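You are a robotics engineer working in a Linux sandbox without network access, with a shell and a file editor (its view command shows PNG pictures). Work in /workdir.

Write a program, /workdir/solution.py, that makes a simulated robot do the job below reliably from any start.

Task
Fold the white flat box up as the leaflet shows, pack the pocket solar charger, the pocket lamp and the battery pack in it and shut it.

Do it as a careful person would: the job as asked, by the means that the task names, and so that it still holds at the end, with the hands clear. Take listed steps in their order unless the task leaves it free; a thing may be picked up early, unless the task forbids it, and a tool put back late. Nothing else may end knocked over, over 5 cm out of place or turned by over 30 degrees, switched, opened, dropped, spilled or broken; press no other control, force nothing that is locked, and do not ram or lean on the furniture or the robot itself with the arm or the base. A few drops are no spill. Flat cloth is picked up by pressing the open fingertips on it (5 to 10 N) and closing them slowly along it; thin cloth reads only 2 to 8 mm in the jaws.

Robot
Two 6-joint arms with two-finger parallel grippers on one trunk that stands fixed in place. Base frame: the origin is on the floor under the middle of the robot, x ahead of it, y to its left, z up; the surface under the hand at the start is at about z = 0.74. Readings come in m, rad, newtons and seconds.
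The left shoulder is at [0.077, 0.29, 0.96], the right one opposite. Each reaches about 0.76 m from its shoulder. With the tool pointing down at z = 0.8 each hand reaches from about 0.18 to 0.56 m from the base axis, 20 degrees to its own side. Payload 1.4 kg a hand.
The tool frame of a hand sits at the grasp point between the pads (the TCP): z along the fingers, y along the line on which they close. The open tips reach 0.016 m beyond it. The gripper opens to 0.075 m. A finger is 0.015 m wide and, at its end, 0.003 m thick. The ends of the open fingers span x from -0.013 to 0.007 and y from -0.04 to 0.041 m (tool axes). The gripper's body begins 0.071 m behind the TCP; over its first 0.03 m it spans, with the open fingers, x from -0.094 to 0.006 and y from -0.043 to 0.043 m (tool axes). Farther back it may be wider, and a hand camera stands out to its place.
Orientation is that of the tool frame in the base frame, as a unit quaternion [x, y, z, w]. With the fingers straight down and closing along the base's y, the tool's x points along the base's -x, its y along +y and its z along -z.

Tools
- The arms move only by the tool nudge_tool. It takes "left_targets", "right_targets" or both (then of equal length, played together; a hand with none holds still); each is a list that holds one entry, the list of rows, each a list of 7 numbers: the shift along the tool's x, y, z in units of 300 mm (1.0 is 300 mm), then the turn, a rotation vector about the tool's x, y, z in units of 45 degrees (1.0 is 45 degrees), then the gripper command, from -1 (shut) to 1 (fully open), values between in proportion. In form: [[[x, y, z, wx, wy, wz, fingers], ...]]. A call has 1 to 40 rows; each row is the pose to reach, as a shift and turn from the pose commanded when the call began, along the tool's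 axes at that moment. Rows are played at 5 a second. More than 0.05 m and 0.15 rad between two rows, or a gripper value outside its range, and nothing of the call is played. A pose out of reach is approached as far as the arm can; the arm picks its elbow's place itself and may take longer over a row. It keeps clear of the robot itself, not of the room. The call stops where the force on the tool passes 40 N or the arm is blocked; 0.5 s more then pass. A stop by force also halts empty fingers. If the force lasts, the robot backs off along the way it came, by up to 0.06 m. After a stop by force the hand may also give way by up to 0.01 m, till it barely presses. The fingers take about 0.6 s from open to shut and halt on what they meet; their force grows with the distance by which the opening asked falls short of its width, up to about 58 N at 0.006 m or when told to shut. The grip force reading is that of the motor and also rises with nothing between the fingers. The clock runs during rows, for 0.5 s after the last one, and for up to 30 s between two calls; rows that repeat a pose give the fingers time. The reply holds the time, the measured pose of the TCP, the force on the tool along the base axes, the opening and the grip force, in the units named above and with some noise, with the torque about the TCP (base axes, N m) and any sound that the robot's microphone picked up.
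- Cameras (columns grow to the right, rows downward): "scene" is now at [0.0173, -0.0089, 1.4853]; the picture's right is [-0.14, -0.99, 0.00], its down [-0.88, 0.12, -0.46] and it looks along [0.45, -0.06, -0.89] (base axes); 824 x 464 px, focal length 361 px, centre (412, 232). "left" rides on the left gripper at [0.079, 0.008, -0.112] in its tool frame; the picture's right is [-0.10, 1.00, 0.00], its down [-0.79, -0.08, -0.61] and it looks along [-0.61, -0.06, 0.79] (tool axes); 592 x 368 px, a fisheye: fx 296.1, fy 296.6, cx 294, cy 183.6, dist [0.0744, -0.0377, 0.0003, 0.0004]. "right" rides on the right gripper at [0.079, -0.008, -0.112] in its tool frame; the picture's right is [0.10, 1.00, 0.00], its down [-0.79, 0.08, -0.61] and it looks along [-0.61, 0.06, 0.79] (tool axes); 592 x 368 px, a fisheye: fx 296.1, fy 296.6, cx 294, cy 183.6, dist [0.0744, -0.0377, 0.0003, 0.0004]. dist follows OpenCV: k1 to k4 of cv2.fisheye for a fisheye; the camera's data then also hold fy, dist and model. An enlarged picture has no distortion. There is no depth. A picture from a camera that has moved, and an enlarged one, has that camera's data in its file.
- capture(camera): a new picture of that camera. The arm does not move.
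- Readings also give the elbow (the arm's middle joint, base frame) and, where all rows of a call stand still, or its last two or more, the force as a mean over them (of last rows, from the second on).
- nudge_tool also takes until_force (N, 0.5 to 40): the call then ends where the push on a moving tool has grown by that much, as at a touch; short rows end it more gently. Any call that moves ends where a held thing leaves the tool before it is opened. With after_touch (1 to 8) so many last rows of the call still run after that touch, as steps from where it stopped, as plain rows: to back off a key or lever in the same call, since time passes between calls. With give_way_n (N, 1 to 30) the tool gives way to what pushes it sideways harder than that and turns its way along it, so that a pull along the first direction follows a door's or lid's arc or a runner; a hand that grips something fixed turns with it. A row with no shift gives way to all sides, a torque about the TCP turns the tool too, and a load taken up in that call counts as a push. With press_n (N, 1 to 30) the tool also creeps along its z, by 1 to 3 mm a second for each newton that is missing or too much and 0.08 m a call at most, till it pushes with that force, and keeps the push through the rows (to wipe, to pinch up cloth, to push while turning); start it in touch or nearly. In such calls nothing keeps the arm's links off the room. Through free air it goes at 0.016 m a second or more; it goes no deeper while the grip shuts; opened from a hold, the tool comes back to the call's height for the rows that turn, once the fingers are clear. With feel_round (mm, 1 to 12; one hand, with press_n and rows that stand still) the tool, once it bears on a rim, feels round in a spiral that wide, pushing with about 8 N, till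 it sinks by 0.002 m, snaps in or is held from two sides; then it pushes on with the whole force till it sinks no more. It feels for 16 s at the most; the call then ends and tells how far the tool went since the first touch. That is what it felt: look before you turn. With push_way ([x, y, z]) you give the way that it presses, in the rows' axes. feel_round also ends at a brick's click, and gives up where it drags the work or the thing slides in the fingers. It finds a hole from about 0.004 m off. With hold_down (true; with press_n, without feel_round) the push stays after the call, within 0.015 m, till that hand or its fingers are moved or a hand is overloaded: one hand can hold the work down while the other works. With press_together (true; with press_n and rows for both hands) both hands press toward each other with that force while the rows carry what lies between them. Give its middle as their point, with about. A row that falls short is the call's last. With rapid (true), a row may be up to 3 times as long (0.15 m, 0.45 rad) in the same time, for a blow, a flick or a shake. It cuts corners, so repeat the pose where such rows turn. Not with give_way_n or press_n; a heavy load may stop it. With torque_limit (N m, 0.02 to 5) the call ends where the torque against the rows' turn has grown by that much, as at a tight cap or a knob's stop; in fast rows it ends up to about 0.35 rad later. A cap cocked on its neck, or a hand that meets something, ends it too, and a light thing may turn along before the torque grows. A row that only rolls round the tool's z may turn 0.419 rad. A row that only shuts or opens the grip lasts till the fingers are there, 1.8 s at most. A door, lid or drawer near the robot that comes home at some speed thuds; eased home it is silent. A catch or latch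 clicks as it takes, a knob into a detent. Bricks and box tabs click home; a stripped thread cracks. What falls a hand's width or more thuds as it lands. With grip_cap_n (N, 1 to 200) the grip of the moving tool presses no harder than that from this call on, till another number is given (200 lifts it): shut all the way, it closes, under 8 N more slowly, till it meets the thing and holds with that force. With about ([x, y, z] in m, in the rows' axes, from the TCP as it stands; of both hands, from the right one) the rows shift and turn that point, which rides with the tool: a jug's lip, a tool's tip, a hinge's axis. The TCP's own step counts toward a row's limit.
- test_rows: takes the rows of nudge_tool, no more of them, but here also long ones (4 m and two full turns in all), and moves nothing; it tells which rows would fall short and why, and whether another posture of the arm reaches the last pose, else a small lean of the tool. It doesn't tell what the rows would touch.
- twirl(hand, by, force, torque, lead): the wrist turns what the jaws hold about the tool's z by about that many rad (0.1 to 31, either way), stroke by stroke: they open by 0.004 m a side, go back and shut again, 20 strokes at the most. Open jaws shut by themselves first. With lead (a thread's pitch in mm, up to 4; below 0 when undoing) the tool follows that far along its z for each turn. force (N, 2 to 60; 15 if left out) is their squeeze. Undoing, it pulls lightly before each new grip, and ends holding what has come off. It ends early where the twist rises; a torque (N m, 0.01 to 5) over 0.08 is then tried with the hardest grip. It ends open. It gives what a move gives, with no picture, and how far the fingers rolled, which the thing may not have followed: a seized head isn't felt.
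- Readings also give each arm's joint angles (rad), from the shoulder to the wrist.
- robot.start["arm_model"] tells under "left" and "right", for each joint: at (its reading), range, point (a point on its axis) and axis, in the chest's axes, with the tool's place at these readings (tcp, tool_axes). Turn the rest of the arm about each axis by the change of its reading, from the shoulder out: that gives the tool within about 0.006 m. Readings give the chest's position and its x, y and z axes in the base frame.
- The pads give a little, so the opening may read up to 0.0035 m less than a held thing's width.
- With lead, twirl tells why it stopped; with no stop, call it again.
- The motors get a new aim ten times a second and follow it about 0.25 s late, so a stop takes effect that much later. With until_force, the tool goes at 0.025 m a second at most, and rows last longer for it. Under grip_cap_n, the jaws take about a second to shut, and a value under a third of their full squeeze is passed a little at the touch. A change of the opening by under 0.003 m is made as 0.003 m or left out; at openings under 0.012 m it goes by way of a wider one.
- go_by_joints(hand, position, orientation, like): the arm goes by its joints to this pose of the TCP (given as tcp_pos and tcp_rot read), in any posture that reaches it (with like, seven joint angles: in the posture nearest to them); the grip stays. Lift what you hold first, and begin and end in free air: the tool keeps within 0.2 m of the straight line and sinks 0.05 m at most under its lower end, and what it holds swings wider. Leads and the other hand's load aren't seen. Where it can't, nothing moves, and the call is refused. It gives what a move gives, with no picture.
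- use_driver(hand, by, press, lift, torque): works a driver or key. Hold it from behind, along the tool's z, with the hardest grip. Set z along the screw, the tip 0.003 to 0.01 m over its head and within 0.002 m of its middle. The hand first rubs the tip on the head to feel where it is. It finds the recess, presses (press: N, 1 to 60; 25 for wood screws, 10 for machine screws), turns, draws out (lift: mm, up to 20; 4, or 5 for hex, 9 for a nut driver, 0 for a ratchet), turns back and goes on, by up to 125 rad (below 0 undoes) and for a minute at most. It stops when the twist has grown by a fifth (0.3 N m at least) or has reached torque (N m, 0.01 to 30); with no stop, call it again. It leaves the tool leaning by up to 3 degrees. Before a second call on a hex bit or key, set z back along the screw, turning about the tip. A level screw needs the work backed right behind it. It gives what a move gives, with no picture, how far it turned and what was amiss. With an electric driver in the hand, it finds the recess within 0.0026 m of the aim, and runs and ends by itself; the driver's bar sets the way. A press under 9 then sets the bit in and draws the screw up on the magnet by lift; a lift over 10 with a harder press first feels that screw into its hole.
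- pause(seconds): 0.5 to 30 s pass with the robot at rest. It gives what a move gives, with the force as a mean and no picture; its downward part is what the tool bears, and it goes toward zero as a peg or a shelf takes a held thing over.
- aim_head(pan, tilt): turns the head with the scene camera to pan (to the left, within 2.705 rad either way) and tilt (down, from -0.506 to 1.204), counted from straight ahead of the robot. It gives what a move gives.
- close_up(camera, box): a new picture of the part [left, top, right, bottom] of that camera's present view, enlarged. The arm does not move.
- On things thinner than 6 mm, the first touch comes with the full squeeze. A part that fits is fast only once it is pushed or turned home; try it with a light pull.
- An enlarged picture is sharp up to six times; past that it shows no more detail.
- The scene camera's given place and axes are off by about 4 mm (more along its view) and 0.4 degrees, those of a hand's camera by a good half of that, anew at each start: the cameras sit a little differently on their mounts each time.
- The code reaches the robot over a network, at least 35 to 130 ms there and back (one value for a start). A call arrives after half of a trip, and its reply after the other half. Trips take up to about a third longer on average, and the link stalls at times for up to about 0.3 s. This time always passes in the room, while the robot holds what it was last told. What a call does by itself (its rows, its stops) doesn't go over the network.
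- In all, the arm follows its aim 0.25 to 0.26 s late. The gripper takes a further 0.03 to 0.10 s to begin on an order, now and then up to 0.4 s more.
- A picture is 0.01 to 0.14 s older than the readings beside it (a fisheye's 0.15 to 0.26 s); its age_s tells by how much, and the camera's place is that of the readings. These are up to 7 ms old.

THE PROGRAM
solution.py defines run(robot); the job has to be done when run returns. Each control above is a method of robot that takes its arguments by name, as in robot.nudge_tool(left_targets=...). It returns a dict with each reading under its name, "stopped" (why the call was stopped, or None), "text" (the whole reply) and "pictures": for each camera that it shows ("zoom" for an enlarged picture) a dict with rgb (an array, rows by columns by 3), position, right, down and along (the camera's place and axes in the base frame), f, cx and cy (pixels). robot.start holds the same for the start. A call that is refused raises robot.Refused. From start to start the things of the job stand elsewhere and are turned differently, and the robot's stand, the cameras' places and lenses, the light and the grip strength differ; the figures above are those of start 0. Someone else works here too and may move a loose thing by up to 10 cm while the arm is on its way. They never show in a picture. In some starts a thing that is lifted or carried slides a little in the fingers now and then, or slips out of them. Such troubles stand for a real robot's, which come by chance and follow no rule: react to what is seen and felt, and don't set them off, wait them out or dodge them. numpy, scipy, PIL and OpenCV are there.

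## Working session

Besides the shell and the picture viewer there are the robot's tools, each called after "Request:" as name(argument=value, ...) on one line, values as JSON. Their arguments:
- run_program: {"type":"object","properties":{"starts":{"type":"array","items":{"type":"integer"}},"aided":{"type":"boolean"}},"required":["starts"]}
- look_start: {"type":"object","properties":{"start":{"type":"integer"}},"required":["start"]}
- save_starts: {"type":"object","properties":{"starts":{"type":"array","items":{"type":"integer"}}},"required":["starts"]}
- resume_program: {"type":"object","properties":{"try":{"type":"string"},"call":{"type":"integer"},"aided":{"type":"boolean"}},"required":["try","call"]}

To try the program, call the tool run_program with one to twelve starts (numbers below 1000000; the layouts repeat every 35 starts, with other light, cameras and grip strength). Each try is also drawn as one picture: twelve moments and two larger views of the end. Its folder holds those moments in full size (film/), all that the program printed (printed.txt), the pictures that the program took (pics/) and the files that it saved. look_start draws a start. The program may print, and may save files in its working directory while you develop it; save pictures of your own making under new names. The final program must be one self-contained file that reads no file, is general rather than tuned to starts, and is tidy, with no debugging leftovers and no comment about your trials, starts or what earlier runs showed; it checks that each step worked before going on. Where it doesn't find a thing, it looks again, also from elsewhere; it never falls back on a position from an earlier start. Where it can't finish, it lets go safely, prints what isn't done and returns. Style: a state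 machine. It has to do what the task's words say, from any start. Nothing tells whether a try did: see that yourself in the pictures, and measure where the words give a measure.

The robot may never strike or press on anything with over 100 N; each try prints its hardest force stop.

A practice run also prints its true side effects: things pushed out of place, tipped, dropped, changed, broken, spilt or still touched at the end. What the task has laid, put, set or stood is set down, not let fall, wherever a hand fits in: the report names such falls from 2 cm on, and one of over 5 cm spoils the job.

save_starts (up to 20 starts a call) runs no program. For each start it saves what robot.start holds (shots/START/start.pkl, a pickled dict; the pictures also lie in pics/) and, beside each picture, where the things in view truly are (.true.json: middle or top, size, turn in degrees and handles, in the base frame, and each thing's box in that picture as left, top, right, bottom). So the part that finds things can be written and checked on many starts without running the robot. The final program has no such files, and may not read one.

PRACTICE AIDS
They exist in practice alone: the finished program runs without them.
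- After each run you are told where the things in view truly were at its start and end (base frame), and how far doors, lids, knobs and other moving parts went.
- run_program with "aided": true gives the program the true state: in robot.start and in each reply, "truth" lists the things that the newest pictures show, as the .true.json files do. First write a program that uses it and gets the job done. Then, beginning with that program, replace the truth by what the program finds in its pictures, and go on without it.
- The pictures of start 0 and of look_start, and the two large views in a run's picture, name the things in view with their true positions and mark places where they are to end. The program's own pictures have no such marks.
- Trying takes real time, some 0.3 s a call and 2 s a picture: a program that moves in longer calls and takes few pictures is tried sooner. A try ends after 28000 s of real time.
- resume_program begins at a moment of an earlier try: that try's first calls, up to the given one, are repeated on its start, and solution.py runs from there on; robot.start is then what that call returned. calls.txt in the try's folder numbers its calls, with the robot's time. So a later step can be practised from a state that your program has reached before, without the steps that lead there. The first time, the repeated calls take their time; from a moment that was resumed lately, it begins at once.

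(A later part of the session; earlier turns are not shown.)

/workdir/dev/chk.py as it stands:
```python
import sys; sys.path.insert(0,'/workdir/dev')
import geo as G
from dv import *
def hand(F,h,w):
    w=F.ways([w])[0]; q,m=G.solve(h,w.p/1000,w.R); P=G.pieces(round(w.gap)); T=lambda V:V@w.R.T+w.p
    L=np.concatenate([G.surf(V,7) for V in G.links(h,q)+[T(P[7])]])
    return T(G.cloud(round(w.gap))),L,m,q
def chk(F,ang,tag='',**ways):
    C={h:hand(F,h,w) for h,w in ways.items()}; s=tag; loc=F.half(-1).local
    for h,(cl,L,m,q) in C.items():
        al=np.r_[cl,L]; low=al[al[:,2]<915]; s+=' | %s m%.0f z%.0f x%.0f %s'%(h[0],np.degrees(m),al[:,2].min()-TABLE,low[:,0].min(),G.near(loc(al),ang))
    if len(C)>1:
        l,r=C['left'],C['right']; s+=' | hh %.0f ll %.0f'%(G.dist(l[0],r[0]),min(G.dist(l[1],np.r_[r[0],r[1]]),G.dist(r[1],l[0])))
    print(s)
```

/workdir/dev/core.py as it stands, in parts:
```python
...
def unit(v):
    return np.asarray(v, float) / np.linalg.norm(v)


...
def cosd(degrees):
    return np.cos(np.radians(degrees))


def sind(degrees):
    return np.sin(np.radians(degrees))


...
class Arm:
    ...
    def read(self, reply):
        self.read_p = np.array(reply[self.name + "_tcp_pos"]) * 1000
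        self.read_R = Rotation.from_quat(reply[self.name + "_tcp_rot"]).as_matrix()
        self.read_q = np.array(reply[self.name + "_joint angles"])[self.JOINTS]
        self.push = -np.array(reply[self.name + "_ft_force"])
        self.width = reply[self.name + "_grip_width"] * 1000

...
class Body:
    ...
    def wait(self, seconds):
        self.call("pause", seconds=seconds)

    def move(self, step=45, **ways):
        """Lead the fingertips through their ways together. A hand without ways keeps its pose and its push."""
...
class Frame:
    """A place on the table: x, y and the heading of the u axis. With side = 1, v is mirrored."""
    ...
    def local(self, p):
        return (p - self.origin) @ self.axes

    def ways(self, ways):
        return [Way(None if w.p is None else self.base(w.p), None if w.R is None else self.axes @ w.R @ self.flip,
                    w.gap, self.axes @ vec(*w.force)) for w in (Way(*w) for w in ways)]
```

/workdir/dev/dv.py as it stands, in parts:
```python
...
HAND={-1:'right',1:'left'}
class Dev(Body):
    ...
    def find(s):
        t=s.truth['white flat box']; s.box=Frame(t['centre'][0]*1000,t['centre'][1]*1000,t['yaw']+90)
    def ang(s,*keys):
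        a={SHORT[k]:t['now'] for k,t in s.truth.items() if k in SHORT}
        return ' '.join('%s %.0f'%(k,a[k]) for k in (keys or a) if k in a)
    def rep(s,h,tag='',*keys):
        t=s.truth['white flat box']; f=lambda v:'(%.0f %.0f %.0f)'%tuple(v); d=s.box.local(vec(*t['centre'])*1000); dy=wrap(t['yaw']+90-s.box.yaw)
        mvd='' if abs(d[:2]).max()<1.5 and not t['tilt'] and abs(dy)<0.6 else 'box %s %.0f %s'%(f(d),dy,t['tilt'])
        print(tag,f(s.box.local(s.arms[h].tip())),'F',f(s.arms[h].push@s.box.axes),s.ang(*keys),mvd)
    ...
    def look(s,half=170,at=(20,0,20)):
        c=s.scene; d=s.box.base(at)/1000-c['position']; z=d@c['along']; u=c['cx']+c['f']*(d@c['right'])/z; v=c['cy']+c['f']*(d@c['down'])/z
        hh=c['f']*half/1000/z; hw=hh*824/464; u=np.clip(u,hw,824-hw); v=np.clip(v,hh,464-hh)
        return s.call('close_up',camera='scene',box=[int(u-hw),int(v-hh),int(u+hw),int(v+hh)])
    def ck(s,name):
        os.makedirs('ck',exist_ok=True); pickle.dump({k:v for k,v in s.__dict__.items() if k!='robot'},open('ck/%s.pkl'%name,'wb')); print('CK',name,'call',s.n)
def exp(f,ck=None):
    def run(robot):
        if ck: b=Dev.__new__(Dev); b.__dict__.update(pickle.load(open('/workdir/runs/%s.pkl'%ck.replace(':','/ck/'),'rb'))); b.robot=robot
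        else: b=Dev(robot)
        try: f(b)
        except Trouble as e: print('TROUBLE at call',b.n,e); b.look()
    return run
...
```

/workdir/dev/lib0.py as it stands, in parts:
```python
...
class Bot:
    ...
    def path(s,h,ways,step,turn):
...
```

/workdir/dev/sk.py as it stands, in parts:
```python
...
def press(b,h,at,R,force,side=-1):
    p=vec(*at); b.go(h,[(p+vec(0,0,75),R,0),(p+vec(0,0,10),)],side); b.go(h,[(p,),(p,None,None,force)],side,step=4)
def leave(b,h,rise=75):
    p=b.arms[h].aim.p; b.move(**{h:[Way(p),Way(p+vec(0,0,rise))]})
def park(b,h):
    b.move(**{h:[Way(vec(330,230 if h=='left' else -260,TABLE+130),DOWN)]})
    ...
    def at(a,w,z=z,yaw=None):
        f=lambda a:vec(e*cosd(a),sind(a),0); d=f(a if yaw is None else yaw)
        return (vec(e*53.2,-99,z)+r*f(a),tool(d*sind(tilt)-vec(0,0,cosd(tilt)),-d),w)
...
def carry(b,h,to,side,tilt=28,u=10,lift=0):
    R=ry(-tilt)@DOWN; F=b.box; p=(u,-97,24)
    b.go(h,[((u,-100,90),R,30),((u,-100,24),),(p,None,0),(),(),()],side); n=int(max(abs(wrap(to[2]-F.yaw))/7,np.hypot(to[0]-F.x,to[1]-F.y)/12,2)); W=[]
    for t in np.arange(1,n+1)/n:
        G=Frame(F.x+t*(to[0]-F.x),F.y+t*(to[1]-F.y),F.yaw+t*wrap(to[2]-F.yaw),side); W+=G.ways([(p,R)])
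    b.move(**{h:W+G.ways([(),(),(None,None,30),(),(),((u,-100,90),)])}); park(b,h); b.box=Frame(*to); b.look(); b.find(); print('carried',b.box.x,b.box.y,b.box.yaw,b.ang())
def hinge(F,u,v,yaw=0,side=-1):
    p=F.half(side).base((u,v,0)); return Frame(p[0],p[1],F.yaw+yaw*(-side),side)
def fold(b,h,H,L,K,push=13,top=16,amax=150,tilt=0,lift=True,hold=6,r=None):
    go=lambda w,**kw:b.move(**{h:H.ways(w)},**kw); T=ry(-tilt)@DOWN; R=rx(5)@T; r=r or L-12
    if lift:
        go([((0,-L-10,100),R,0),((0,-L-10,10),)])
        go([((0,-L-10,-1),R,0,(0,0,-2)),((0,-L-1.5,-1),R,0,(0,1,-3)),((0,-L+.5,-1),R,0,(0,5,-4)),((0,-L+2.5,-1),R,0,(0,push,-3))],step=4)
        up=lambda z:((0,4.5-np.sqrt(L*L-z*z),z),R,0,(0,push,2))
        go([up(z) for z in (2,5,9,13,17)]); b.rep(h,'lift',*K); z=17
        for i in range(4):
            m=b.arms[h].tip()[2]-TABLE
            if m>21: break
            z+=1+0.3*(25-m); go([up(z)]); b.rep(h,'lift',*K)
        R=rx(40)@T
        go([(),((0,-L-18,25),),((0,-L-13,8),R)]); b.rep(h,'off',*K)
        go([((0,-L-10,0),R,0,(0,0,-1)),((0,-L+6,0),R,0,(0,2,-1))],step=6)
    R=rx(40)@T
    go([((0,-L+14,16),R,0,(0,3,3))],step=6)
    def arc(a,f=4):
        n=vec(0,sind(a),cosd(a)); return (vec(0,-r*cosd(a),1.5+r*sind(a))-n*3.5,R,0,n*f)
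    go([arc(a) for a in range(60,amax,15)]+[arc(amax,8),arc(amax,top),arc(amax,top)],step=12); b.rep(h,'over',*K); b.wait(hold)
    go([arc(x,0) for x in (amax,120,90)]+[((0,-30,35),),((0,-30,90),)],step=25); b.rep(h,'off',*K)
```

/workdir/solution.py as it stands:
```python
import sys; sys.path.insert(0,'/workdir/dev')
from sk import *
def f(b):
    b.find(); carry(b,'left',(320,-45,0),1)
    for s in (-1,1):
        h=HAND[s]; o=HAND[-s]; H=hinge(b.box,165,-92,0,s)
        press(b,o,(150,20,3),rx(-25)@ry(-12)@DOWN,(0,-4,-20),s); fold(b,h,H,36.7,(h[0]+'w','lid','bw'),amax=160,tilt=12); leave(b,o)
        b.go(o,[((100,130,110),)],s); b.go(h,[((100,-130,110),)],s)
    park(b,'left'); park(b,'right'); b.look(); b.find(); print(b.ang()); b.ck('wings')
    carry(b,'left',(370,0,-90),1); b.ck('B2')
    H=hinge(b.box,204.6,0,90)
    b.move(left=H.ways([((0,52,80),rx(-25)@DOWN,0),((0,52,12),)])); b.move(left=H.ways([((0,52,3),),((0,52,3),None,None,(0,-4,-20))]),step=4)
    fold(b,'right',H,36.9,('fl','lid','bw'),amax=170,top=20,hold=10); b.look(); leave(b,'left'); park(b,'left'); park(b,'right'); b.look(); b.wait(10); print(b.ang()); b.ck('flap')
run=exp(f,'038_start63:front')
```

View /workdir/runs/039_start63/film.png

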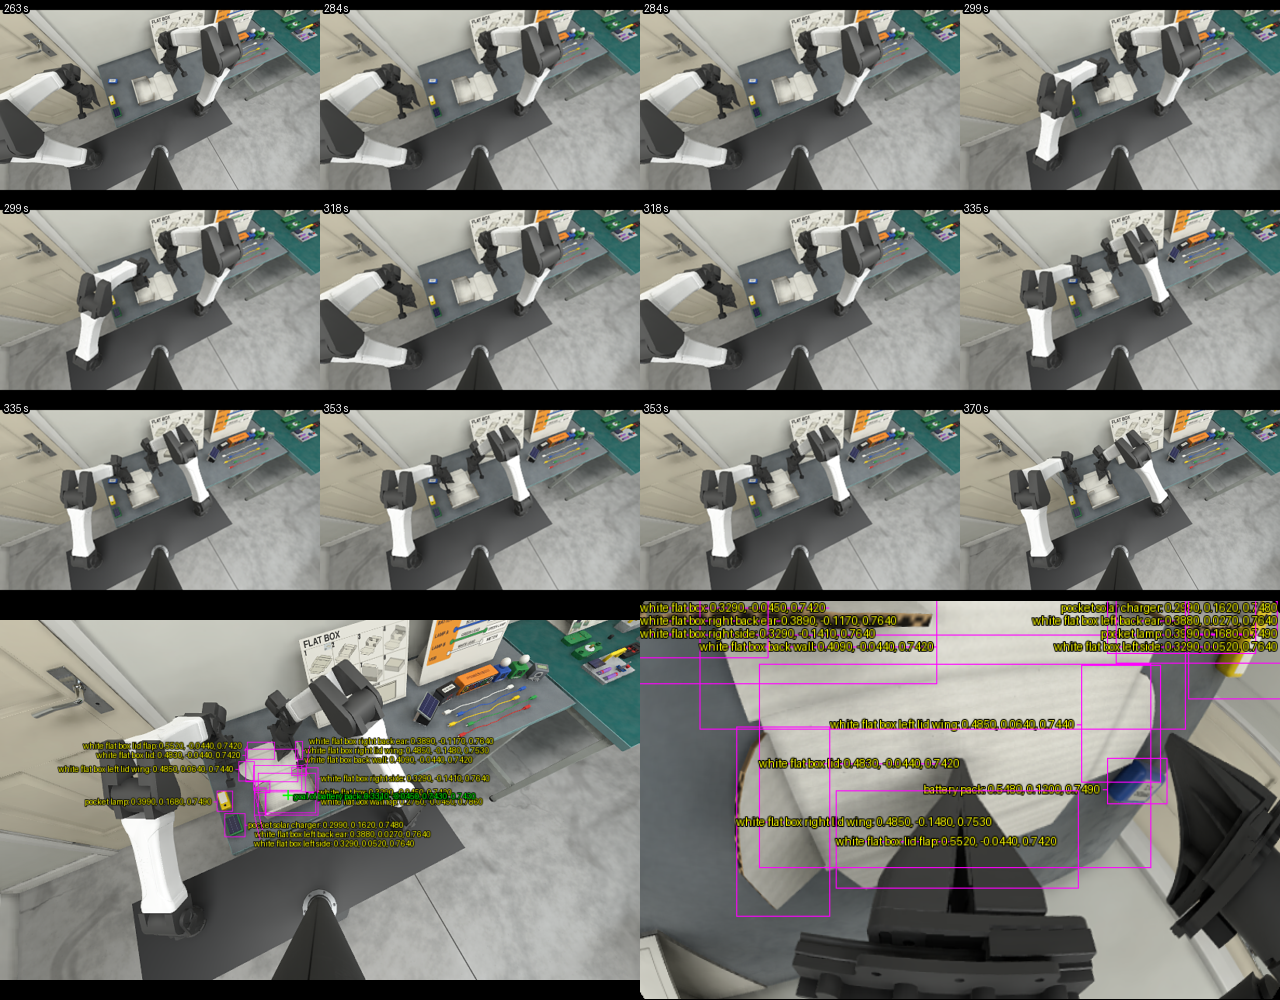

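```bash
cd /workdir; python3 - <<'E'
s=open('dev/sk.py').read(); s=s[:s.index('def fold(')]
s+='''def under(b,h,H,L,tilt=0):
    R=rx(40)@ry(-tilt)@DOWN; go=lambda w,**kw:b.move(**{h:H.ways(w)},**kw)
    go([((0,-L-25,90),R,0),((0,-L-20,10),)]); go([((0,-L-12,1),),((0,-L+10,1),R,0,(0,1.5,-2))],step=8)
def bend(b,h,H,L,K,f,top=18,amax=165,tilt=0,hold=6,r=None):
    go=lambda w,**kw:b.move(**{h:H.ways(w)},**kw); R=rx(40)@ry(-tilt)@DOWN; r=r or L-9
    def arc(a,f):
        n=vec(0,sind(a),cosd(a)); return (vec(0,-r*cosd(a),1.5+r*sind(a))-n*3.5,R,0,n*f)
    go([((0,-L+14,12),R,0,(0,f*.6,f*.5))],step=6); b.rep(h,'in',*K)
    for a in (55,75,95,115,135):
        w=arc(a,f); go([w],step=6); lag=(w[0]-H.local(b.arms[h].tip()))@unit(w[3]); b.rep(h,'%d f%.1f lag%.0f'%(a,f,lag),*K); f=np.clip(f+0.2*lag,2,13)
    go([arc(150,f),arc(amax,f),arc(amax,top),arc(amax,top)],step=8); b.rep(h,'over',*K); b.wait(hold)
    go([arc(x,0) for x in (amax,120,90)]+[((0,-30,35),),((0,-30,90),)],step=25); b.rep(h,'off',*K)
def hold(b,h,H,v,force=(0,-4,-20),z0=45,tilt=0):
    b.move(**{h:H.ways([((0,v,95),rx(-25)@ry(-tilt)@DOWN,0),((0,v,z0),)])}); b.move(**{h:H.ways([((0,v,3),),((0,v,3),None,None,force)])},step=6)
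'''
open('dev/sk.py','w').write(s)
E
cat > dev/e31.py <<'E'
import sys; sys.path.insert(0,'/workdir/dev')
from sk import *
def f(b):
    b.find(); K=('bw','lid','fl')
    press(b,'right',(110,10,3),rz(90)@rx(25)@DOWN,(0,0,-20))
    R=ry(-28)@DOWN; u=-20; at=lambda a:(56.5-(56.5-u)*cosd(a)+22.5*sind(a),-97,1.5+(56.5-u)*sind(a)+22.5*cosd(a))
    b.go('left',[((u,-100,90),R,30),((u,-100,24),),(at(0),None,0),(),(),()],1)
    b.go('left',[(at(a),ry(-28+a/3)@DOWN,None,(0,0,3)) for a in (10,20,30,38)],1,step=8); b.rep('left','tilt',*K); b.wait(2)
    b.go('left',[(at(a),ry(-28+a/3)@DOWN) for a in (30,20,10,0)]+[(),(None,None,30),(),(),((u,-100,90),)],1,step=12); leave(b,'right'); park(b,'left'); b.look(); b.rep('left','set',*K); b.find(); b.ck('set')
    H=hinge(b.box,204.6,0,90)
    under(b,'right',H,36.9); hold(b,'left',H,52); b.rep('right','held',*K)
    bend(b,'right',H,36.9,K,9,top=22,amax=170,hold=10); b.look(); leave(b,'left'); park(b,'left'); park(b,'right'); b.look(); b.wait(10); print(b.ang()); b.ck('flap')
    b.find(); carry(b,'left',(320,-45,0),1)
    for s in (-1,1):
        h=HAND[s]; o=HAND[-s]; H=hinge(b.box,165,-92,0,s); K=(h[0]+'w','lid','bw')
        under(b,h,H,36.7,12); hold(b,o,hinge(b.box,135,-92,0,s),110,tilt=12); bend(b,h,H,36.7,K,5.5,amax=160,tilt=12); leave(b,o,100)
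        b.go(o,[((100,130,130),)],s); b.go(h,[((100,-130,130),)],s)
    park(b,'left'); park(b,'right'); b.look(); b.find(); print(b.ang()); b.ck('wings')
run=exp(f,'038_start63:front')
E
cp dev/e31.py solution.py
```

```text
(no output)
```

Request:
resume_program(try="038_start63", call=145, aided=true)

```text
start 63: the program ran to its end; ended at 331 s after 6 calls; force stops 0; side effects: pk box lid is still touched; pk box left side is still touched; picture: runs/040_start63/film.png
truly, at the start (base frame, m): white flat box middle [0.378, -0.088, 0.741], turned -90.0 degrees; pocket solar charger middle [0.356, 0.105, 0.748], turned 56.0 degrees; white flat box inside top [0.38, -0.088, 0.743], turned -90.0 degrees; pocket lamp middle [0.453, 0.107, 0.749], turned -126.0 degrees; battery pack middle [0.548, 0.113, 0.749], turned -26.0 degrees; white flat box front wall middle [0.299, -0.088, 0.741], turned to -0.0 degrees (shut 90.0, open 0.0); white flat box wall top middle [0.273, -0.088, 0.741], turned to -0.0 degrees (shut 90.0, open 0.0); white flat box inner wall middle [0.248, -0.088, 0.741], turned to -0.0 degrees (shut 90.0, open 0.0); white flat box right front ear middle [0.297, -0.207, 0.741], turned to -0.0 degrees (shut 90.0, open 0.0); white flat box right side middle [0.378, -0.207, 0.741], turned to 0.0 degrees (shut 90.0, open 0.0); white flat box left front ear middle [0.297, 0.031, 0.741], turned to -0.0 degrees (shut 90.0, open 0.0); white flat box back wall middle [0.458, -0.088, 0.741], turned to -0.0 degrees (shut 90.0, open 0.0); white flat box left side middle [0.378, 0.031, 0.741], turned to 0.0 degrees (shut 90.0, open 0.0); white flat box right back ear middle [0.457, -0.207, 0.741], turned to 0.0 degrees (shut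 90.0, open 0.0); white flat box left back ear middle [0.457, 0.031, 0.741], turned to 0.0 degrees (shut 90.0, open 0.0); white flat box lid middle [0.532, -0.088, 0.741], turned to -0.0 degrees (shut 90.0, open 0.0)
truly, at the end (base frame, m): white flat box middle [0.372, -0.062, 0.76], turned 174.0 degrees; pocket solar charger middle [0.299, 0.162, 0.748], turned 90.0 degrees; white flat box inside top [0.372, -0.064, 0.761], turned 174.0 degrees; pocket lamp middle [0.399, 0.168, 0.749], turned -90.0 degrees; battery pack middle [0.548, 0.12, 0.749], turned -25.0 degrees; white flat box left side middle [0.467, -0.076, 0.782], turned to 91.1 degrees (shut 90.0, open 0.0); white flat box lid middle [0.357, -0.212, 0.741], turned to 6.9 degrees (shut 90.0, open 0.0); white flat box back wall middle [0.365, -0.139, 0.744], turned to 6.7 degrees (shut 90.0, open 0.0); white flat box left back ear middle [0.437, -0.131, 0.768], turned to 76.9 degrees (shut 90.0, open 0.0); white flat box right back ear middle [0.294, -0.118, 0.768], turned to 74.5 degrees (shut 90.0, open 0.0); white flat box wall top middle [0.376, -0.02, 0.816], turned to 91.4 degrees (shut 90.0, open 0.0); white flat box inner wall middle [0.376, -0.019, 0.794], turned to 87.7 degrees (shut 90.0, open 0.0); white flat box front wall middle [0.377, -0.012, 0.796], turned to 89.4 degrees (shut 90.0, open 0.0); white flat box lid flap middle [0.351, -0.281, 0.741], turned to 0.0 degrees (shut 90.0, open 0.0); white flat box left lid wing middle [0.465, -0.225, 0.742], turned to 0.3 degrees (shut 90.0, open 0.0); white flat box right lid wing middle [0.249, -0.204, 0.742], turned to 0.3 degrees (shut 90.0, open 0.0)
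truly, parts that move: white flat box front wall turns from 90 (shut) to 0 (open) degrees: -0 at the start, -0 to 89.4 on the way, 89.4 at the end; white flat box wall top turns from 90 (shut) to 0 (open) degrees: -0 at the start, -0 to 91.4 on the way, 91.4 at the end; white flat box inner wall turns from 90 (shut) to 0 (open) degrees: -0 at the start, -0 to 87.7 on the way, 87.7 at the end; white flat box right front ear turns from 90 (shut) to 0 (open) degrees: -0 at the start, -0 to 89.6 on the way, 89.6 at the end; white flat box right side turns from 90 (shut) to 0 (open) degrees: 0 at the start, 0 to 89.3 on the way, 89.3 at the end; white flat box left front ear turns from 90 (shut) to 0 (open) degrees: -0 at the start, -0 to -0 on the way, -0 at the end; white flat box back wall turns from 90 (shut) to 0 (open) degrees: -0 at the start, -0.5 to 11.8 on the way, 6.7 at the end; white flat box left side turns from 90 (shut) to 0 (open) degrees: 0 at the start, 0 to 91.1 on the way, 91.1 at the end
tilt (8 119 79) F (4 -3 -5) bw 12 lid 2 fl 0 box (1 0 16) 0 14
TROUBLE at call 150 the left hand cannot reach [468. -72. 799.]
```

```bash
cd /workdir; ls runs/040_start63/pics runs/040_start63/film; tail -8 runs/040_start63/calls.txt
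```

```text
runs/040_start63/film:
00_318s.png
01_318s.png
02_318s.png
03_318s.png
04_318s.png
05_318s.png
06_331s.png
07_331s.png
08_331s.png
09_331s.png
10_331s.png
11_331s.png

runs/040_start63/pics:
186_zoom.json
186_zoom.png
192_zoom.json
192_zoom.png
144 317.8 s nudge_tool
145 317.9 s close_up
146 319.6 s nudge_tool
147 321.8 s nudge_tool
148 326.2 s nudge_tool
149 328.5 s nudge_tool
150 331.0 s pause
151 331.1 s close_up
```

View /workdir/runs/040_start63/film.png

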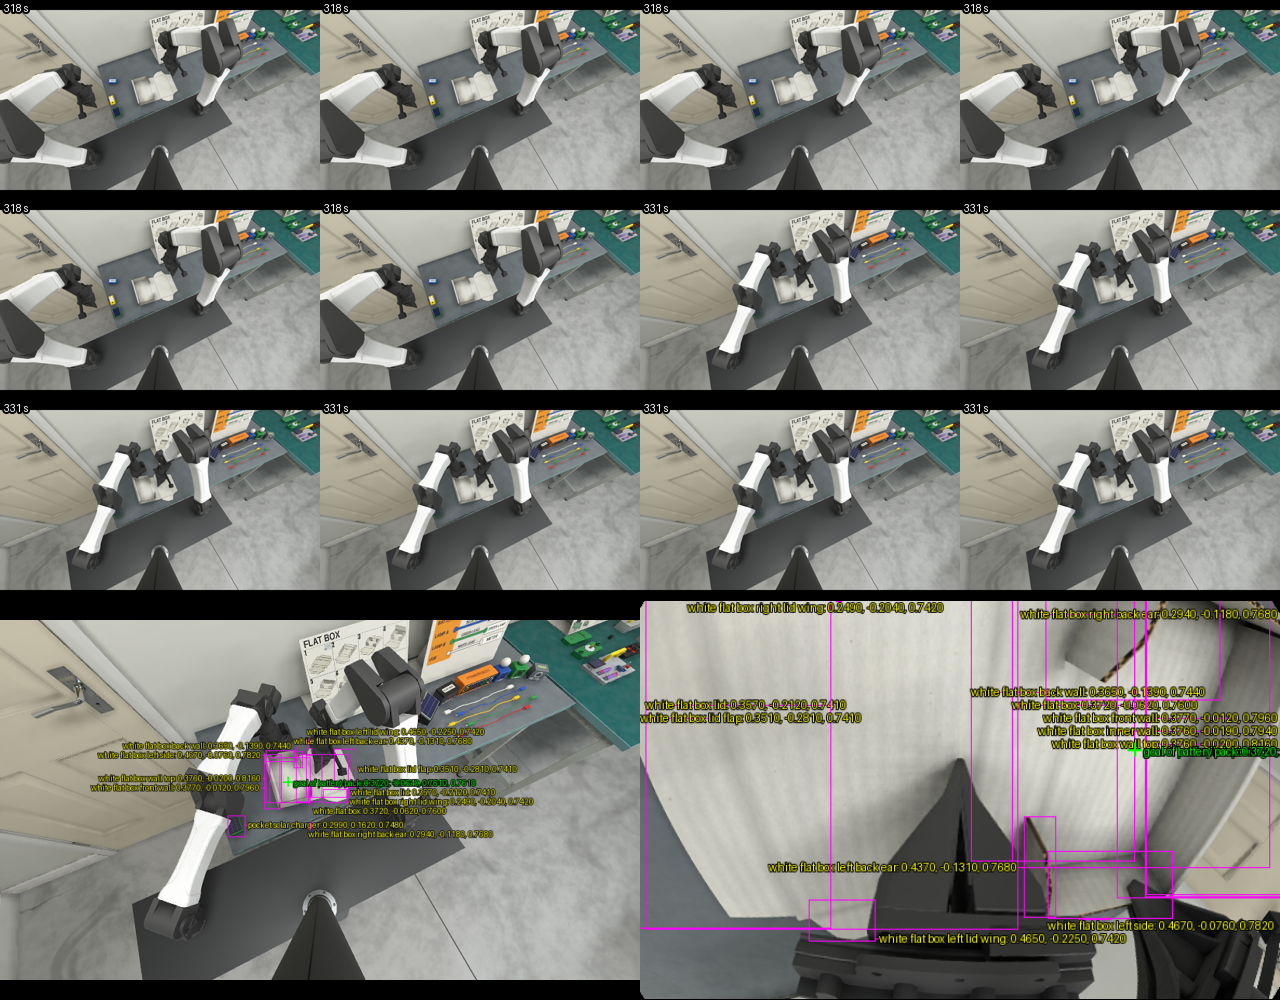

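```bash
cd /workdir; python3 - <<'E'
s=open('dev/e31.py').read()
s=s.replace("press(b,'right',(110,10,3)","press(b,'right',(82,10,3)").replace("R=ry(-28)@DOWN; u=-20","R=ry(-42)@DOWN; u=-12").replace("ry(-28+a/3)@DOWN,None,(0,0,3))","R,None,(0,0,2))").replace("(at(a),ry(-28+a/3)@DOWN)","(at(a),R)")
s=s.replace("b.rep('left','tilt',*K)","b.rep('left','tilt',*K); b.look()")
open('dev/e31.py','w').write(s)
E
cat > dev/c1.py <<'E'
from chk import *
ang=dict(s=90,fe=90,be=76,fw=90,wt=90,iw=90)
F=Frame(372,-60,-96)
for t in (28,35,42):
  for p in ((-12,97,24),(16,97,62)): chk(F,ang,str(t),left=(p,ry(-t)@DOWN,0),right=((82,10,3),rz(90)@rx(25)@DOWN,0))
E
cd dev; python3 c1.py; cd ..; cp dev/e31.py solution.py
```

```text
28 | l m42 z21 x423 {'ls': 0} | r m60 z2 x270 {'bw': 1} | hh 49 ll 63
28 | l m31 z59 x422 {} | r m60 z2 x270 {'bw': 1} | hh 42 ll 46
35 | l m50 z21 x424 {'ls': 0, 'wt': 11, 'iw': 10} | r m60 z2 x270 {'bw': 1} | hh 63 ll 77
35 | l m42 z59 x424 {} | r m60 z2 x270 {'bw': 1} | hh 51 ll 58
42 | l m51 z20 x426 {'ls': 0, 'lfe': 9, 'fw': 10, 'wt': 5, 'iw': 5} | r m60 z2 x270 {'bw': 1} | hh 76 ll inf
42 | l m52 z58 x425 {'ls': 12} | r m60 z2 x270 {'bw': 1} | hh 59 ll 72
```

```bash
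cd /workdir; cat > dev/e31.py <<'E'
import sys; sys.path.insert(0,'/workdir/dev')
from sk import *
def f(b):
    b.find(); K=('bw','lid','fl'); carry(b,'left',(320,-45,0),1)
    press(b,'right',(82,-10,3),rx(25)@DOWN,(0,0,-20))
    u=-15; at=lambda a:((56.5-(56.5-u)*cosd(a)+20.5*sind(a),-97,1.5+(56.5-u)*sind(a)+20.5*cosd(a)),ry(-20+a)@DOWN)
    b.go('left',[((u,-98,90),at(0)[1],30),((u,-98,22),),(*at(0),0),(),(),()],1)
    b.go('left',[(*at(a),None,(0,0,3)) for a in (10,20,30,36)],1,step=8); b.rep('left','tilt',*K); b.look(); b.wait(2)
    b.go('left',[at(a) for a in (30,20,10,0)]+[(),(None,None,30),(),(),((u,-100,90),)],1,step=12); leave(b,'right'); b.go('right',[((100,-130,130),)]); b.go('left',[((100,130,130),)]); b.look(); b.rep('left','set',*K); b.find(); b.ck('set')
    for s in (-1,1):
        h=HAND[s]; o=HAND[-s]; H=hinge(b.box,165,-92,0,s); K=(h[0]+'w','lid','bw')
        under(b,h,H,36.7,12); hold(b,o,hinge(b.box,135,-92,0,s),110,tilt=12); bend(b,h,H,36.7,K,5.5,amax=160,tilt=12); leave(b,o,100)
        b.go(o,[((100,130,130),)],s); b.go(h,[((100,-130,130),)],s)
    park(b,'left'); park(b,'right'); b.look(); b.find(); print(b.ang()); b.ck('wings')
    carry(b,'left',(370,0,-90),1); b.ck('B2'); K=('bw','lid','fl')
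    H=hinge(b.box,204.6,0,90)
    under(b,'right',H,36.9); hold(b,'left',H,52); b.rep('right','held',*K)
    bend(b,'right',H,36.9,K,9,top=22,amax=170,hold=10); b.look(); leave(b,'left'); park(b,'left'); park(b,'right'); b.look(); b.wait(10); print(b.ang()); b.ck('flap')
run=exp(f,'038_start63:front')
E
cp dev/e31.py solution.py
```

```text
(no output)
```

Request:
resume_program(try="038_start63", call=145, aided=true)

```text
start 63: the program ran to its end; ended at 335 s after 8 calls; force stops 0; side effects: pk box back is still touched; picture: runs/041_start63/film.png
truly, at the start (base frame, m): white flat box middle [0.378, -0.088, 0.741], turned -90.0 degrees; pocket solar charger middle [0.356, 0.105, 0.748], turned 56.0 degrees; white flat box inside top [0.38, -0.088, 0.743], turned -90.0 degrees; pocket lamp middle [0.453, 0.107, 0.749], turned -126.0 degrees; battery pack middle [0.548, 0.113, 0.749], turned -26.0 degrees; white flat box front wall middle [0.299, -0.088, 0.741], turned to -0.0 degrees (shut 90.0, open 0.0); white flat box wall top middle [0.273, -0.088, 0.741], turned to -0.0 degrees (shut 90.0, open 0.0); white flat box inner wall middle [0.248, -0.088, 0.741], turned to -0.0 degrees (shut 90.0, open 0.0); white flat box right front ear middle [0.297, -0.207, 0.741], turned to -0.0 degrees (shut 90.0, open 0.0); white flat box right side middle [0.378, -0.207, 0.741], turned to 0.0 degrees (shut 90.0, open 0.0); white flat box left front ear middle [0.297, 0.031, 0.741], turned to -0.0 degrees (shut 90.0, open 0.0); white flat box back wall middle [0.458, -0.088, 0.741], turned to -0.0 degrees (shut 90.0, open 0.0); white flat box left side middle [0.378, 0.031, 0.741], turned to 0.0 degrees (shut 90.0, open 0.0); white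 flat box right back ear middle [0.457, -0.207, 0.741], turned to 0.0 degrees (shut 90.0, open 0.0); white flat box left back ear middle [0.457, 0.031, 0.741], turned to 0.0 degrees (shut 90.0, open 0.0); white flat box lid middle [0.532, -0.088, 0.741], turned to -0.0 degrees (shut 90.0, open 0.0)
truly, at the end (base frame, m): white flat box middle [0.322, -0.043, 0.741], turned -90.0 degrees; pocket solar charger middle [0.299, 0.162, 0.748], turned 90.0 degrees; white flat box inside top [0.324, -0.043, 0.743], turned -90.0 degrees; pocket lamp middle [0.399, 0.168, 0.749], turned -90.0 degrees; battery pack middle [0.548, 0.12, 0.749], turned -25.0 degrees; white flat box back wall middle [0.402, -0.043, 0.741], turned to 0.0 degrees (shut 90.0, open 0.0); white flat box left side middle [0.323, 0.053, 0.764], turned to 90.5 degrees (shut 90.0, open 0.0); white flat box right back ear middle [0.382, -0.115, 0.764], turned to 74.5 degrees (shut 90.0, open 0.0); white flat box lid middle [0.476, -0.043, 0.742], turned to 0.1 degrees (shut 90.0, open 0.0); white flat box left back ear middle [0.382, 0.028, 0.764], turned to 76.5 degrees (shut 90.0, open 0.0); white flat box wall top middle [0.269, -0.043, 0.786], turned to 91.4 degrees (shut 90.0, open 0.0); white flat box inner wall middle [0.273, -0.043, 0.764], turned to 87.7 degrees (shut 90.0, open 0.0); white flat box front wall middle [0.265, -0.043, 0.764], turned to 89.4 degrees (shut 90.0, open 0.0); white flat box right side middle [0.322, -0.14, 0.764], turned to 89.3 degrees (shut 90.0, open 0.0); white flat box right lid wing middle [0.478, -0.152, 0.742], turned to 0.1 degrees (shut 90.0, open 0.0); white flat box lid flap middle [0.545, -0.044, 0.742], turned to 0.0 degrees (shut 90.0, open 0.0)
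truly, parts that move: white flat box front wall turns from 90 (shut) to 0 (open) degrees: -0 at the start, -0 to 89.4 on the way, 89.4 at the end; white flat box wall top turns from 90 (shut) to 0 (open) degrees: -0 at the start, -0 to 91.4 on the way, 91.4 at the end; white flat box inner wall turns from 90 (shut) to 0 (open) degrees: -0 at the start, -0 to 87.7 on the way, 87.7 at the end; white flat box right front ear turns from 90 (shut) to 0 (open) degrees: -0 at the start, -0 to 89.6 on the way, 89.6 at the end; white flat box right side turns from 90 (shut) to 0 (open) degrees: 0 at the start, 0 to 89.3 on the way, 89.3 at the end; white flat box left front ear turns from 90 (shut) to 0 (open) degrees: -0 at the start, -0 to -0 on the way, -0 at the end; white flat box back wall turns from 90 (shut) to 0 (open) degrees: -0 at the start, -0 to -0 on the way, 0 at the end; white flat box left side turns from 90 (shut) to 0 (open) degrees: 0 at the start, 0 to 90.5 on the way, 90.5 at the end
carried 322.0 -43.0 0.0 fw 89 wt 91 iw 88 rfe 90 rs 89 lfe 90 bw -0 ls 90 rbe 74 lbe 76 lid 0 rw 0 lw 0 fl 0
TROUBLE at call 152 , approached as far as the arm can: row 7 (row 7: the arm would meet the robot's body; short by 0.004 m and 0.0 rad)
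```

```bash
cd /workdir; sed -i 's/u=-15; at/u=-5; at/; s/ry(-20+a)/ry(-14+a)/' dev/e31.py; cp dev/e31.py solution.py
```

```text
(no output)
```

Request:
resume_program(try="038_start63", call=145, aided=true)

```text
start 63: the program ran to its end; ended at 410 s after 52 calls; force stops 0; side effects: none; picture: runs/042_start63/film.png
truly, at the start (base frame, m): white flat box middle [0.378, -0.088, 0.741], turned -90.0 degrees; pocket solar charger middle [0.356, 0.105, 0.748], turned 56.0 degrees; white flat box inside top [0.38, -0.088, 0.743], turned -90.0 degrees; pocket lamp middle [0.453, 0.107, 0.749], turned -126.0 degrees; battery pack middle [0.548, 0.113, 0.749], turned -26.0 degrees; white flat box front wall middle [0.299, -0.088, 0.741], turned to -0.0 degrees (shut 90.0, open 0.0); white flat box wall top middle [0.273, -0.088, 0.741], turned to -0.0 degrees (shut 90.0, open 0.0); white flat box inner wall middle [0.248, -0.088, 0.741], turned to -0.0 degrees (shut 90.0, open 0.0); white flat box right front ear middle [0.297, -0.207, 0.741], turned to -0.0 degrees (shut 90.0, open 0.0); white flat box right side middle [0.378, -0.207, 0.741], turned to 0.0 degrees (shut 90.0, open 0.0); white flat box left front ear middle [0.297, 0.031, 0.741], turned to -0.0 degrees (shut 90.0, open 0.0); white flat box back wall middle [0.458, -0.088, 0.741], turned to -0.0 degrees (shut 90.0, open 0.0); white flat box left side middle [0.378, 0.031, 0.741], turned to 0.0 degrees (shut 90.0, open 0.0); white flat box right back ear middle [0.457, -0.207, 0.741], turned to 0.0 degrees (shut 90.0, open 0.0); white flat box left back ear middle [0.457, 0.031, 0.741], turned to 0.0 degrees (shut 90.0, open 0.0); white flat box lid middle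 [0.532, -0.088, 0.741], turned to -0.0 degrees (shut 90.0, open 0.0)
truly, at the end (base frame, m): white flat box middle [0.308, -0.045, 0.741], turned -92.0 degrees; pocket solar charger middle [0.299, 0.162, 0.748], turned 90.0 degrees; white flat box inside top [0.31, -0.045, 0.743], turned -92.0 degrees; pocket lamp middle [0.399, 0.168, 0.749], turned -90.0 degrees; battery pack middle [0.548, 0.12, 0.749], turned -25.0 degrees; white flat box left side middle [0.312, 0.052, 0.764], turned to 89.7 degrees (shut 90.0, open 0.0); white flat box left back ear middle [0.37, 0.025, 0.764], turned to 76.5 degrees (shut 90.0, open 0.0); white flat box wall top middle [0.255, -0.043, 0.787], turned to 81.2 degrees (shut 90.0, open 0.0); white flat box inner wall middle [0.259, -0.043, 0.765], turned to 97.8 degrees (shut 90.0, open 0.0); white flat box front wall middle [0.251, -0.043, 0.764], turned to 89.4 degrees (shut 90.0, open 0.0); white flat box back wall middle [0.387, -0.048, 0.743], turned to 4.5 degrees (shut 90.0, open 0.0); white flat box left lid wing middle [0.467, 0.053, 0.759], turned to 38.3 degrees (shut 90.0, open 0.0); white flat box right side middle [0.304, -0.142, 0.764], turned to 88.7 degrees (shut 90.0, open 0.0); white flat box right back ear middle [0.365, -0.12, 0.764], turned to 74.6 degrees (shut 90.0, open 0.0); white flat box lid middle [0.461, -0.051, 0.749], turned to -0.0 degrees (shut 90.0, open 0.0); white flat box right lid wing middle [0.459, -0.156, 0.759], turned to 38.0 degrees (shut 90.0, open 0.0)
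truly, parts that move: white flat box front wall turns from 90 (shut) to 0 (open) degrees: -0 at the start, -0 to 89.4 on the way, 89.4 at the end; white flat box wall top turns from 90 (shut) to 0 (open) degrees: -0 at the start, -0 to 91.4 on the way, 81.2 at the end; white flat box inner wall turns from 90 (shut) to 0 (open) degrees: -0 at the start, -0 to 97.8 on the way, 97.8 at the end; white flat box right front ear turns from 90 (shut) to 0 (open) degrees: -0 at the start, -0 to 90.1 on the way, 89.6 at the end; white flat box right side turns from 90 (shut) to 0 (open) degrees: 0 at the start, 0 to 89.3 on the way, 88.7 at the end; white flat box left front ear turns from 90 (shut) to 0 (open) degrees: -0 at the start, -0 to -0 on the way, -0 at the end; white flat box back wall turns from 90 (shut) to 0 (open) degrees: -0 at the start, -0 to 19.7 on the way, 4.5 at the end; white flat box left side turns from 90 (shut) to 0 (open) degrees: 0 at the start, 0 to 90.5 on the way, 89.7 at the end
carried 322.0 -43.0 0.0 fw 89 wt 91 iw 88 rfe 90 rs 89 lfe 90 bw -0 ls 90 rbe 74 lbe 76 lid 0 rw 0 lw 0 fl 0
tilt (16 98 67) F (4 -3 0) bw 19 lid 12 fl 0 box (9 0 39) 0 30
set (99 132 130) F (2 -1 0) bw 3 lid 0 fl 0 
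CK set call 160
in (165 -114 9) F (-1 2 4) rw 19 lid 0 bw 4 box (-6 7 6) 1 4
55 f5.5 lag-9 (165 -102 26) F (-1 4 2) rw 51 lid 0 bw 4 box (-6 7 6) 1 4
75 f3.7 lag-2 (164 -100 27) F (-0 4 1) rw 55 lid 0 bw 4 box (-6 7 6) 1 4
95 f3.3 lag2 (164 -95 25) F (-0 4 1) rw 61 lid 0 bw 4 box (-6 7 6) 1 4
115 f3.7 lag4 (163 -91 20) F (-0 4 1) rw 63 lid 0 bw 4 box (-6 7 6) 1 4
135 f4.4 lag-1 (162 -87 11) F (1 4 -0) rw 64 lid 0 bw 4 box (-6 7 6) 1 4
over (160 -83 -2) F (0 9 -16) rw 68 lid 0 bw 4 box (-6 7 6) 1 4
off (165 -124 88) F (-0 0 0) rw 38 lid 0 bw 4 box (-6 7 6) 1 4
in (164 116 10) F (-0 -4 4) lw 20 lid 0 bw 4 box (-13 -2 6) -2 4
55 f5.5 lag-10 (163 102 28) F (2 -2 4) lw 58 lid 0 bw 4 box (-13 -2 6) -2 4
75 f3.4 lag-2 (164 101 27) F (-1 -3 3) lw 59 lid 0 bw 4 box (-13 -2 6) -2 4
95 f3.1 lag4 (163 98 26) F (-0 -4 -0) lw 62 lid 0 bw 4 box (-13 -2 6) -2 4
115 f4.0 lag4 (163 92 19) F (-0 -5 -1) lw 66 lid 0 bw 4 box (-13 -2 6) -2 4
135 f4.7 lag-0 (162 89 10) F (-0 -4 -1) lw 65 lid 0 bw 4 box (-13 -2 6) -2 4
over (158 85 -3) F (-2 -8 -15) lw 68 lid 0 bw 4 box (-13 -2 6) -2 4
off (164 124 89) F (1 -1 2) lw 38 lid 0 bw 4 box (-13 -2 6) -2 4
fw 89 wt 81 iw 98 rfe 90 rs 89 lfe 90 bw 4 ls 90 rbe 75 lbe 76 lid -0 rw 38 lw 38 fl 0
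CK wings call 195
TROUBLE at call 196 , approached as far as the arm can: row 7 (row 7: the arm would meet the robot's body; short by 0.02 m and 0.0 rad)
```

```bash
cd /workdir; python3 - <<'E'
s=open('dev/sk.py').read(); a=s.index('def bend('); z=s.index('def hold(')
s=s[:a]+'''def bend(b,h,H,L,K,f,top=18,amax=165,tilt=0,hold=6):
    go=lambda w,**kw:b.move(**{h:H.ways(w)},**kw); R=rx(40)@ry(-tilt)@DOWN; r=L-10
    def arc(a,f):
        n=vec(0,sind(a),cosd(a)); return (vec(0,-r*cosd(a),1.5+r*sind(a))-n*3.5,R,0,n*f)
    go([((0,-L+14,12),R,0,(0,f*.5,f*.4)),arc(55,f*.8),arc(80,f)],step=6); b.rep(h,'in',*K)
    for i in range(5):
        w=((0,7,r),R,0,(0,f,0)); go([w],step=6); lag=7-H.local(b.arms[h].tip())[1]; b.rep(h,'f%.1f lag%.0f'%(f,lag),*K)
        if lag<4 or f>=14: break
        f=min(f+0.2*lag,14)
    go([arc(a,f) for a in (125,140)]); b.rep(h,140,*K)
    go([arc(155,f),arc(amax,f),arc(amax,top),arc(amax,top)],step=8); b.rep(h,'over',*K); b.wait(hold)
    go([arc(x,0) for x in (amax,120,90)]+[((0,-30,35),),((0,-30,90),)],step=25); b.rep(h,'off',*K)
'''+s[z:]
s=s.replace("((0,-L+10,1),R,0,(0,1.5,-2))","((0,-L+9,1),R,0,(0,0,-2))")
open('dev/sk.py','w').write(s)
s=open('dev/e31.py').read()
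s=s.replace("(320,-45,0),1)","(335,-45,0),1,tilt=25)").replace("(82,-10,3),rx(25)@DOWN,(0,0,-20)","(68,-5,3),rx(25)@DOWN,(0,0,-25)").replace("(10,20,30,36)","(10,20,30,42)").replace("ry(-14+a)","ry(-18+a*.9)").replace("K,5.5,","K,6.5,").replace("(370,0,-90),1)","(370,0,-90),1,tilt=22)")
open('dev/e31.py','w').write(s)
E
cp dev/e31.py solution.py
```

```text
(no output)
```

Request:
resume_program(try="038_start63", call=145, aided=true)

```text
start 63: the program ran to its end; ended at 463 s after 64 calls; force stops 0; side effects: none; picture: runs/043_start63/film.png
truly, at the start (base frame, m): white flat box middle [0.378, -0.088, 0.741], turned -90.0 degrees; pocket solar charger middle [0.356, 0.105, 0.748], turned 56.0 degrees; white flat box inside top [0.38, -0.088, 0.743], turned -90.0 degrees; pocket lamp middle [0.453, 0.107, 0.749], turned -126.0 degrees; battery pack middle [0.548, 0.113, 0.749], turned -26.0 degrees; white flat box front wall middle [0.299, -0.088, 0.741], turned to -0.0 degrees (shut 90.0, open 0.0); white flat box wall top middle [0.273, -0.088, 0.741], turned to -0.0 degrees (shut 90.0, open 0.0); white flat box inner wall middle [0.248, -0.088, 0.741], turned to -0.0 degrees (shut 90.0, open 0.0); white flat box right front ear middle [0.297, -0.207, 0.741], turned to -0.0 degrees (shut 90.0, open 0.0); white flat box right side middle [0.378, -0.207, 0.741], turned to 0.0 degrees (shut 90.0, open 0.0); white flat box left front ear middle [0.297, 0.031, 0.741], turned to -0.0 degrees (shut 90.0, open 0.0); white flat box back wall middle [0.458, -0.088, 0.741], turned to -0.0 degrees (shut 90.0, open 0.0); white flat box left side middle [0.378, 0.031, 0.741], turned to 0.0 degrees (shut 90.0, open 0.0); white flat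 box right back ear middle [0.457, -0.207, 0.741], turned to 0.0 degrees (shut 90.0, open 0.0); white flat box left back ear middle [0.457, 0.031, 0.741], turned to 0.0 degrees (shut 90.0, open 0.0); white flat box lid middle [0.532, -0.088, 0.741], turned to -0.0 degrees (shut 90.0, open 0.0)
truly, at the end (base frame, m): white flat box middle [0.372, -0.004, 0.741], turned -179.0 degrees; pocket solar charger middle [0.299, 0.162, 0.748], turned 90.0 degrees; white flat box inside top [0.372, -0.006, 0.743], turned -179.0 degrees; pocket lamp middle [0.399, 0.168, 0.749], turned -90.0 degrees; battery pack middle [0.548, 0.118, 0.749], turned -23.0 degrees; white flat box lid flap middle [0.377, -0.218, 0.772], turned to 49.4 degrees (shut 90.0, open 0.0); white flat box lid middle [0.376, -0.157, 0.752], turned to 0.0 degrees (shut 90.0, open 0.0); white flat box right lid wing middle [0.267, -0.161, 0.752], turned to 0.6 degrees (shut 90.0, open 0.0); white flat box wall top middle [0.371, 0.05, 0.788], turned to 74.0 degrees (shut 90.0, open 0.0); white flat box front wall middle [0.371, 0.053, 0.764], turned to 89.6 degrees (shut 90.0, open 0.0); white flat box right front ear middle [0.303, 0.048, 0.765], turned to 89.6 degrees (shut 90.0, open 0.0); white flat box inner wall middle [0.371, 0.046, 0.766], turned to 104.7 degrees (shut 90.0, open 0.0); white flat box left lid wing middle [0.484, -0.157, 0.752], turned to 0.4 degrees (shut 90.0, open 0.0); white flat box right back ear middle [0.301, -0.065, 0.765], turned to 74.6 degrees (shut 90.0, open 0.0); white flat box back wall middle [0.374, -0.083, 0.744], turned to 6.1 degrees (shut 90.0, open 0.0); white flat box left back ear middle [0.445, -0.062, 0.764], turned to 76.6 degrees (shut 90.0, open 0.0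)
truly, parts that move: white flat box front wall turns from 90 (shut) to 0 (open) degrees: -0 at the start, -0 to 89.6 on the way, 89.6 at the end; white flat box wall top turns from 90 (shut) to 0 (open) degrees: -0 at the start, -0 to 91.4 on the way, 74 at the end; white flat box inner wall turns from 90 (shut) to 0 (open) degrees: -0 at the start, -0 to 104.9 on the way, 104.7 at the end; white flat box right front ear turns from 90 (shut) to 0 (open) degrees: -0 at the start, -0 to 90.2 on the way, 89.6 at the end; white flat box right side turns from 90 (shut) to 0 (open) degrees: 0 at the start, 0 to 89.3 on the way, 88.4 at the end; white flat box left front ear turns from 90 (shut) to 0 (open) degrees: -0 at the start, -0 to -0 on the way, -0 at the end; white flat box back wall turns from 90 (shut) to 0 (open) degrees: -0 at the start, -0.1 to 26.3 on the way, 6.1 at the end; white flat box left side turns from 90 (shut) to 0 (open) degrees: 0 at the start, 0 to 91.1 on the way, 90.3 at the end
carried 348.0 -45.0 0.0 fw 89 wt 91 iw 88 rfe 90 rs 89 lfe 90 bw -0 ls 91 rbe 74 lbe 76 lid 0 rw 0 lw 0 fl 0
tilt (19 99 68) F (7 -6 2) bw 22 lid 12 fl 0 box (11 0 42) 0 34
set (99 132 131) F (2 -1 0) bw 5 lid 0 fl 0 box (4 4 1) -2 0
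CK set call 160
in (157 -71 43) F (2 -0 -0) rw 1 lid 0 bw 5 box (0 0 6) 0 5
f6.5 lag-28 (158 -57 42) F (1 0 0) rw 1 lid 0 bw 5 box (0 0 6) 0 5
140 (151 -66 7) F (-0 1 -1) rw 1 lid 0 bw 5 box (0 0 6) 0 5
over (150 -67 0) F (1 4 -14) rw 1 lid 0 bw 5 box (0 0 7) 0 5
off (163 -124 88) F (-0 0 0) rw 1 lid 0 bw 5 box (0 0 7) 0 5
in (160 69 48) F (1 0 1) lw 0 lid 0 bw 5 box (-3 -2 7) -1 5
f6.5 lag-30 (158 55 42) F (0 0 -0) lw 0 lid 0 bw 5 box (-3 -2 7) -1 5
140 (149 65 4) F (-0 -0 -1) lw 0 lid 0 bw 5 box (-3 -2 7) -1 5
over (147 64 -1) F (-1 -3 -14) lw 0 lid 0 bw 5 box (-3 -2 7) -1 5
off (164 123 89) F (0 0 0) lw 0 lid 0 bw 5 box (-3 -2 7) -1 5
fw 90 wt 74 iw 105 rfe 90 rs 88 lfe 90 bw 6 ls 90 rbe 75 lbe 77 lid 0 rw 1 lw 0 fl 0
CK wings call 189
carried 372.0 -4.0 -89.0 fw 90 wt 74 iw 105 rfe 90 rs 88 lfe 90 bw 6 ls 90 rbe 75 lbe 77 lid -0 rw 1 lw 0 fl 0
CK B2 call 193
held (239 4 -0) F (-1 -1 -2) bw 6 lid 0 fl 11 box (0 0 7) 0 6
in (187 -4 42) F (-0 0 0) bw 6 lid 0 fl 54 box (0 0 7) 0 6
f9.0 lag-30 (167 -7 43) F (0 -1 0) bw 6 lid 0 fl 49 box (0 0 7) 0 6
140 (180 -6 12) F (-0 1 -0) bw 6 lid 0 fl 49 box (0 0 7) 0 6
over (184 -6 -1) F (-2 1 -19) bw 6 lid 0 fl 49 box (0 0 7) 0 6
off (235 -0 90) F (-0 -0 1) bw 6 lid 0 fl 49 box (0 0 7) 0 6
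fw 90 wt 74 iw 105 rfe 90 rs 88 lfe 90 bw 6 ls 90 rbe 75 lbe 77 lid 0 rw 1 lw 0 fl 49
CK flap call 209
```

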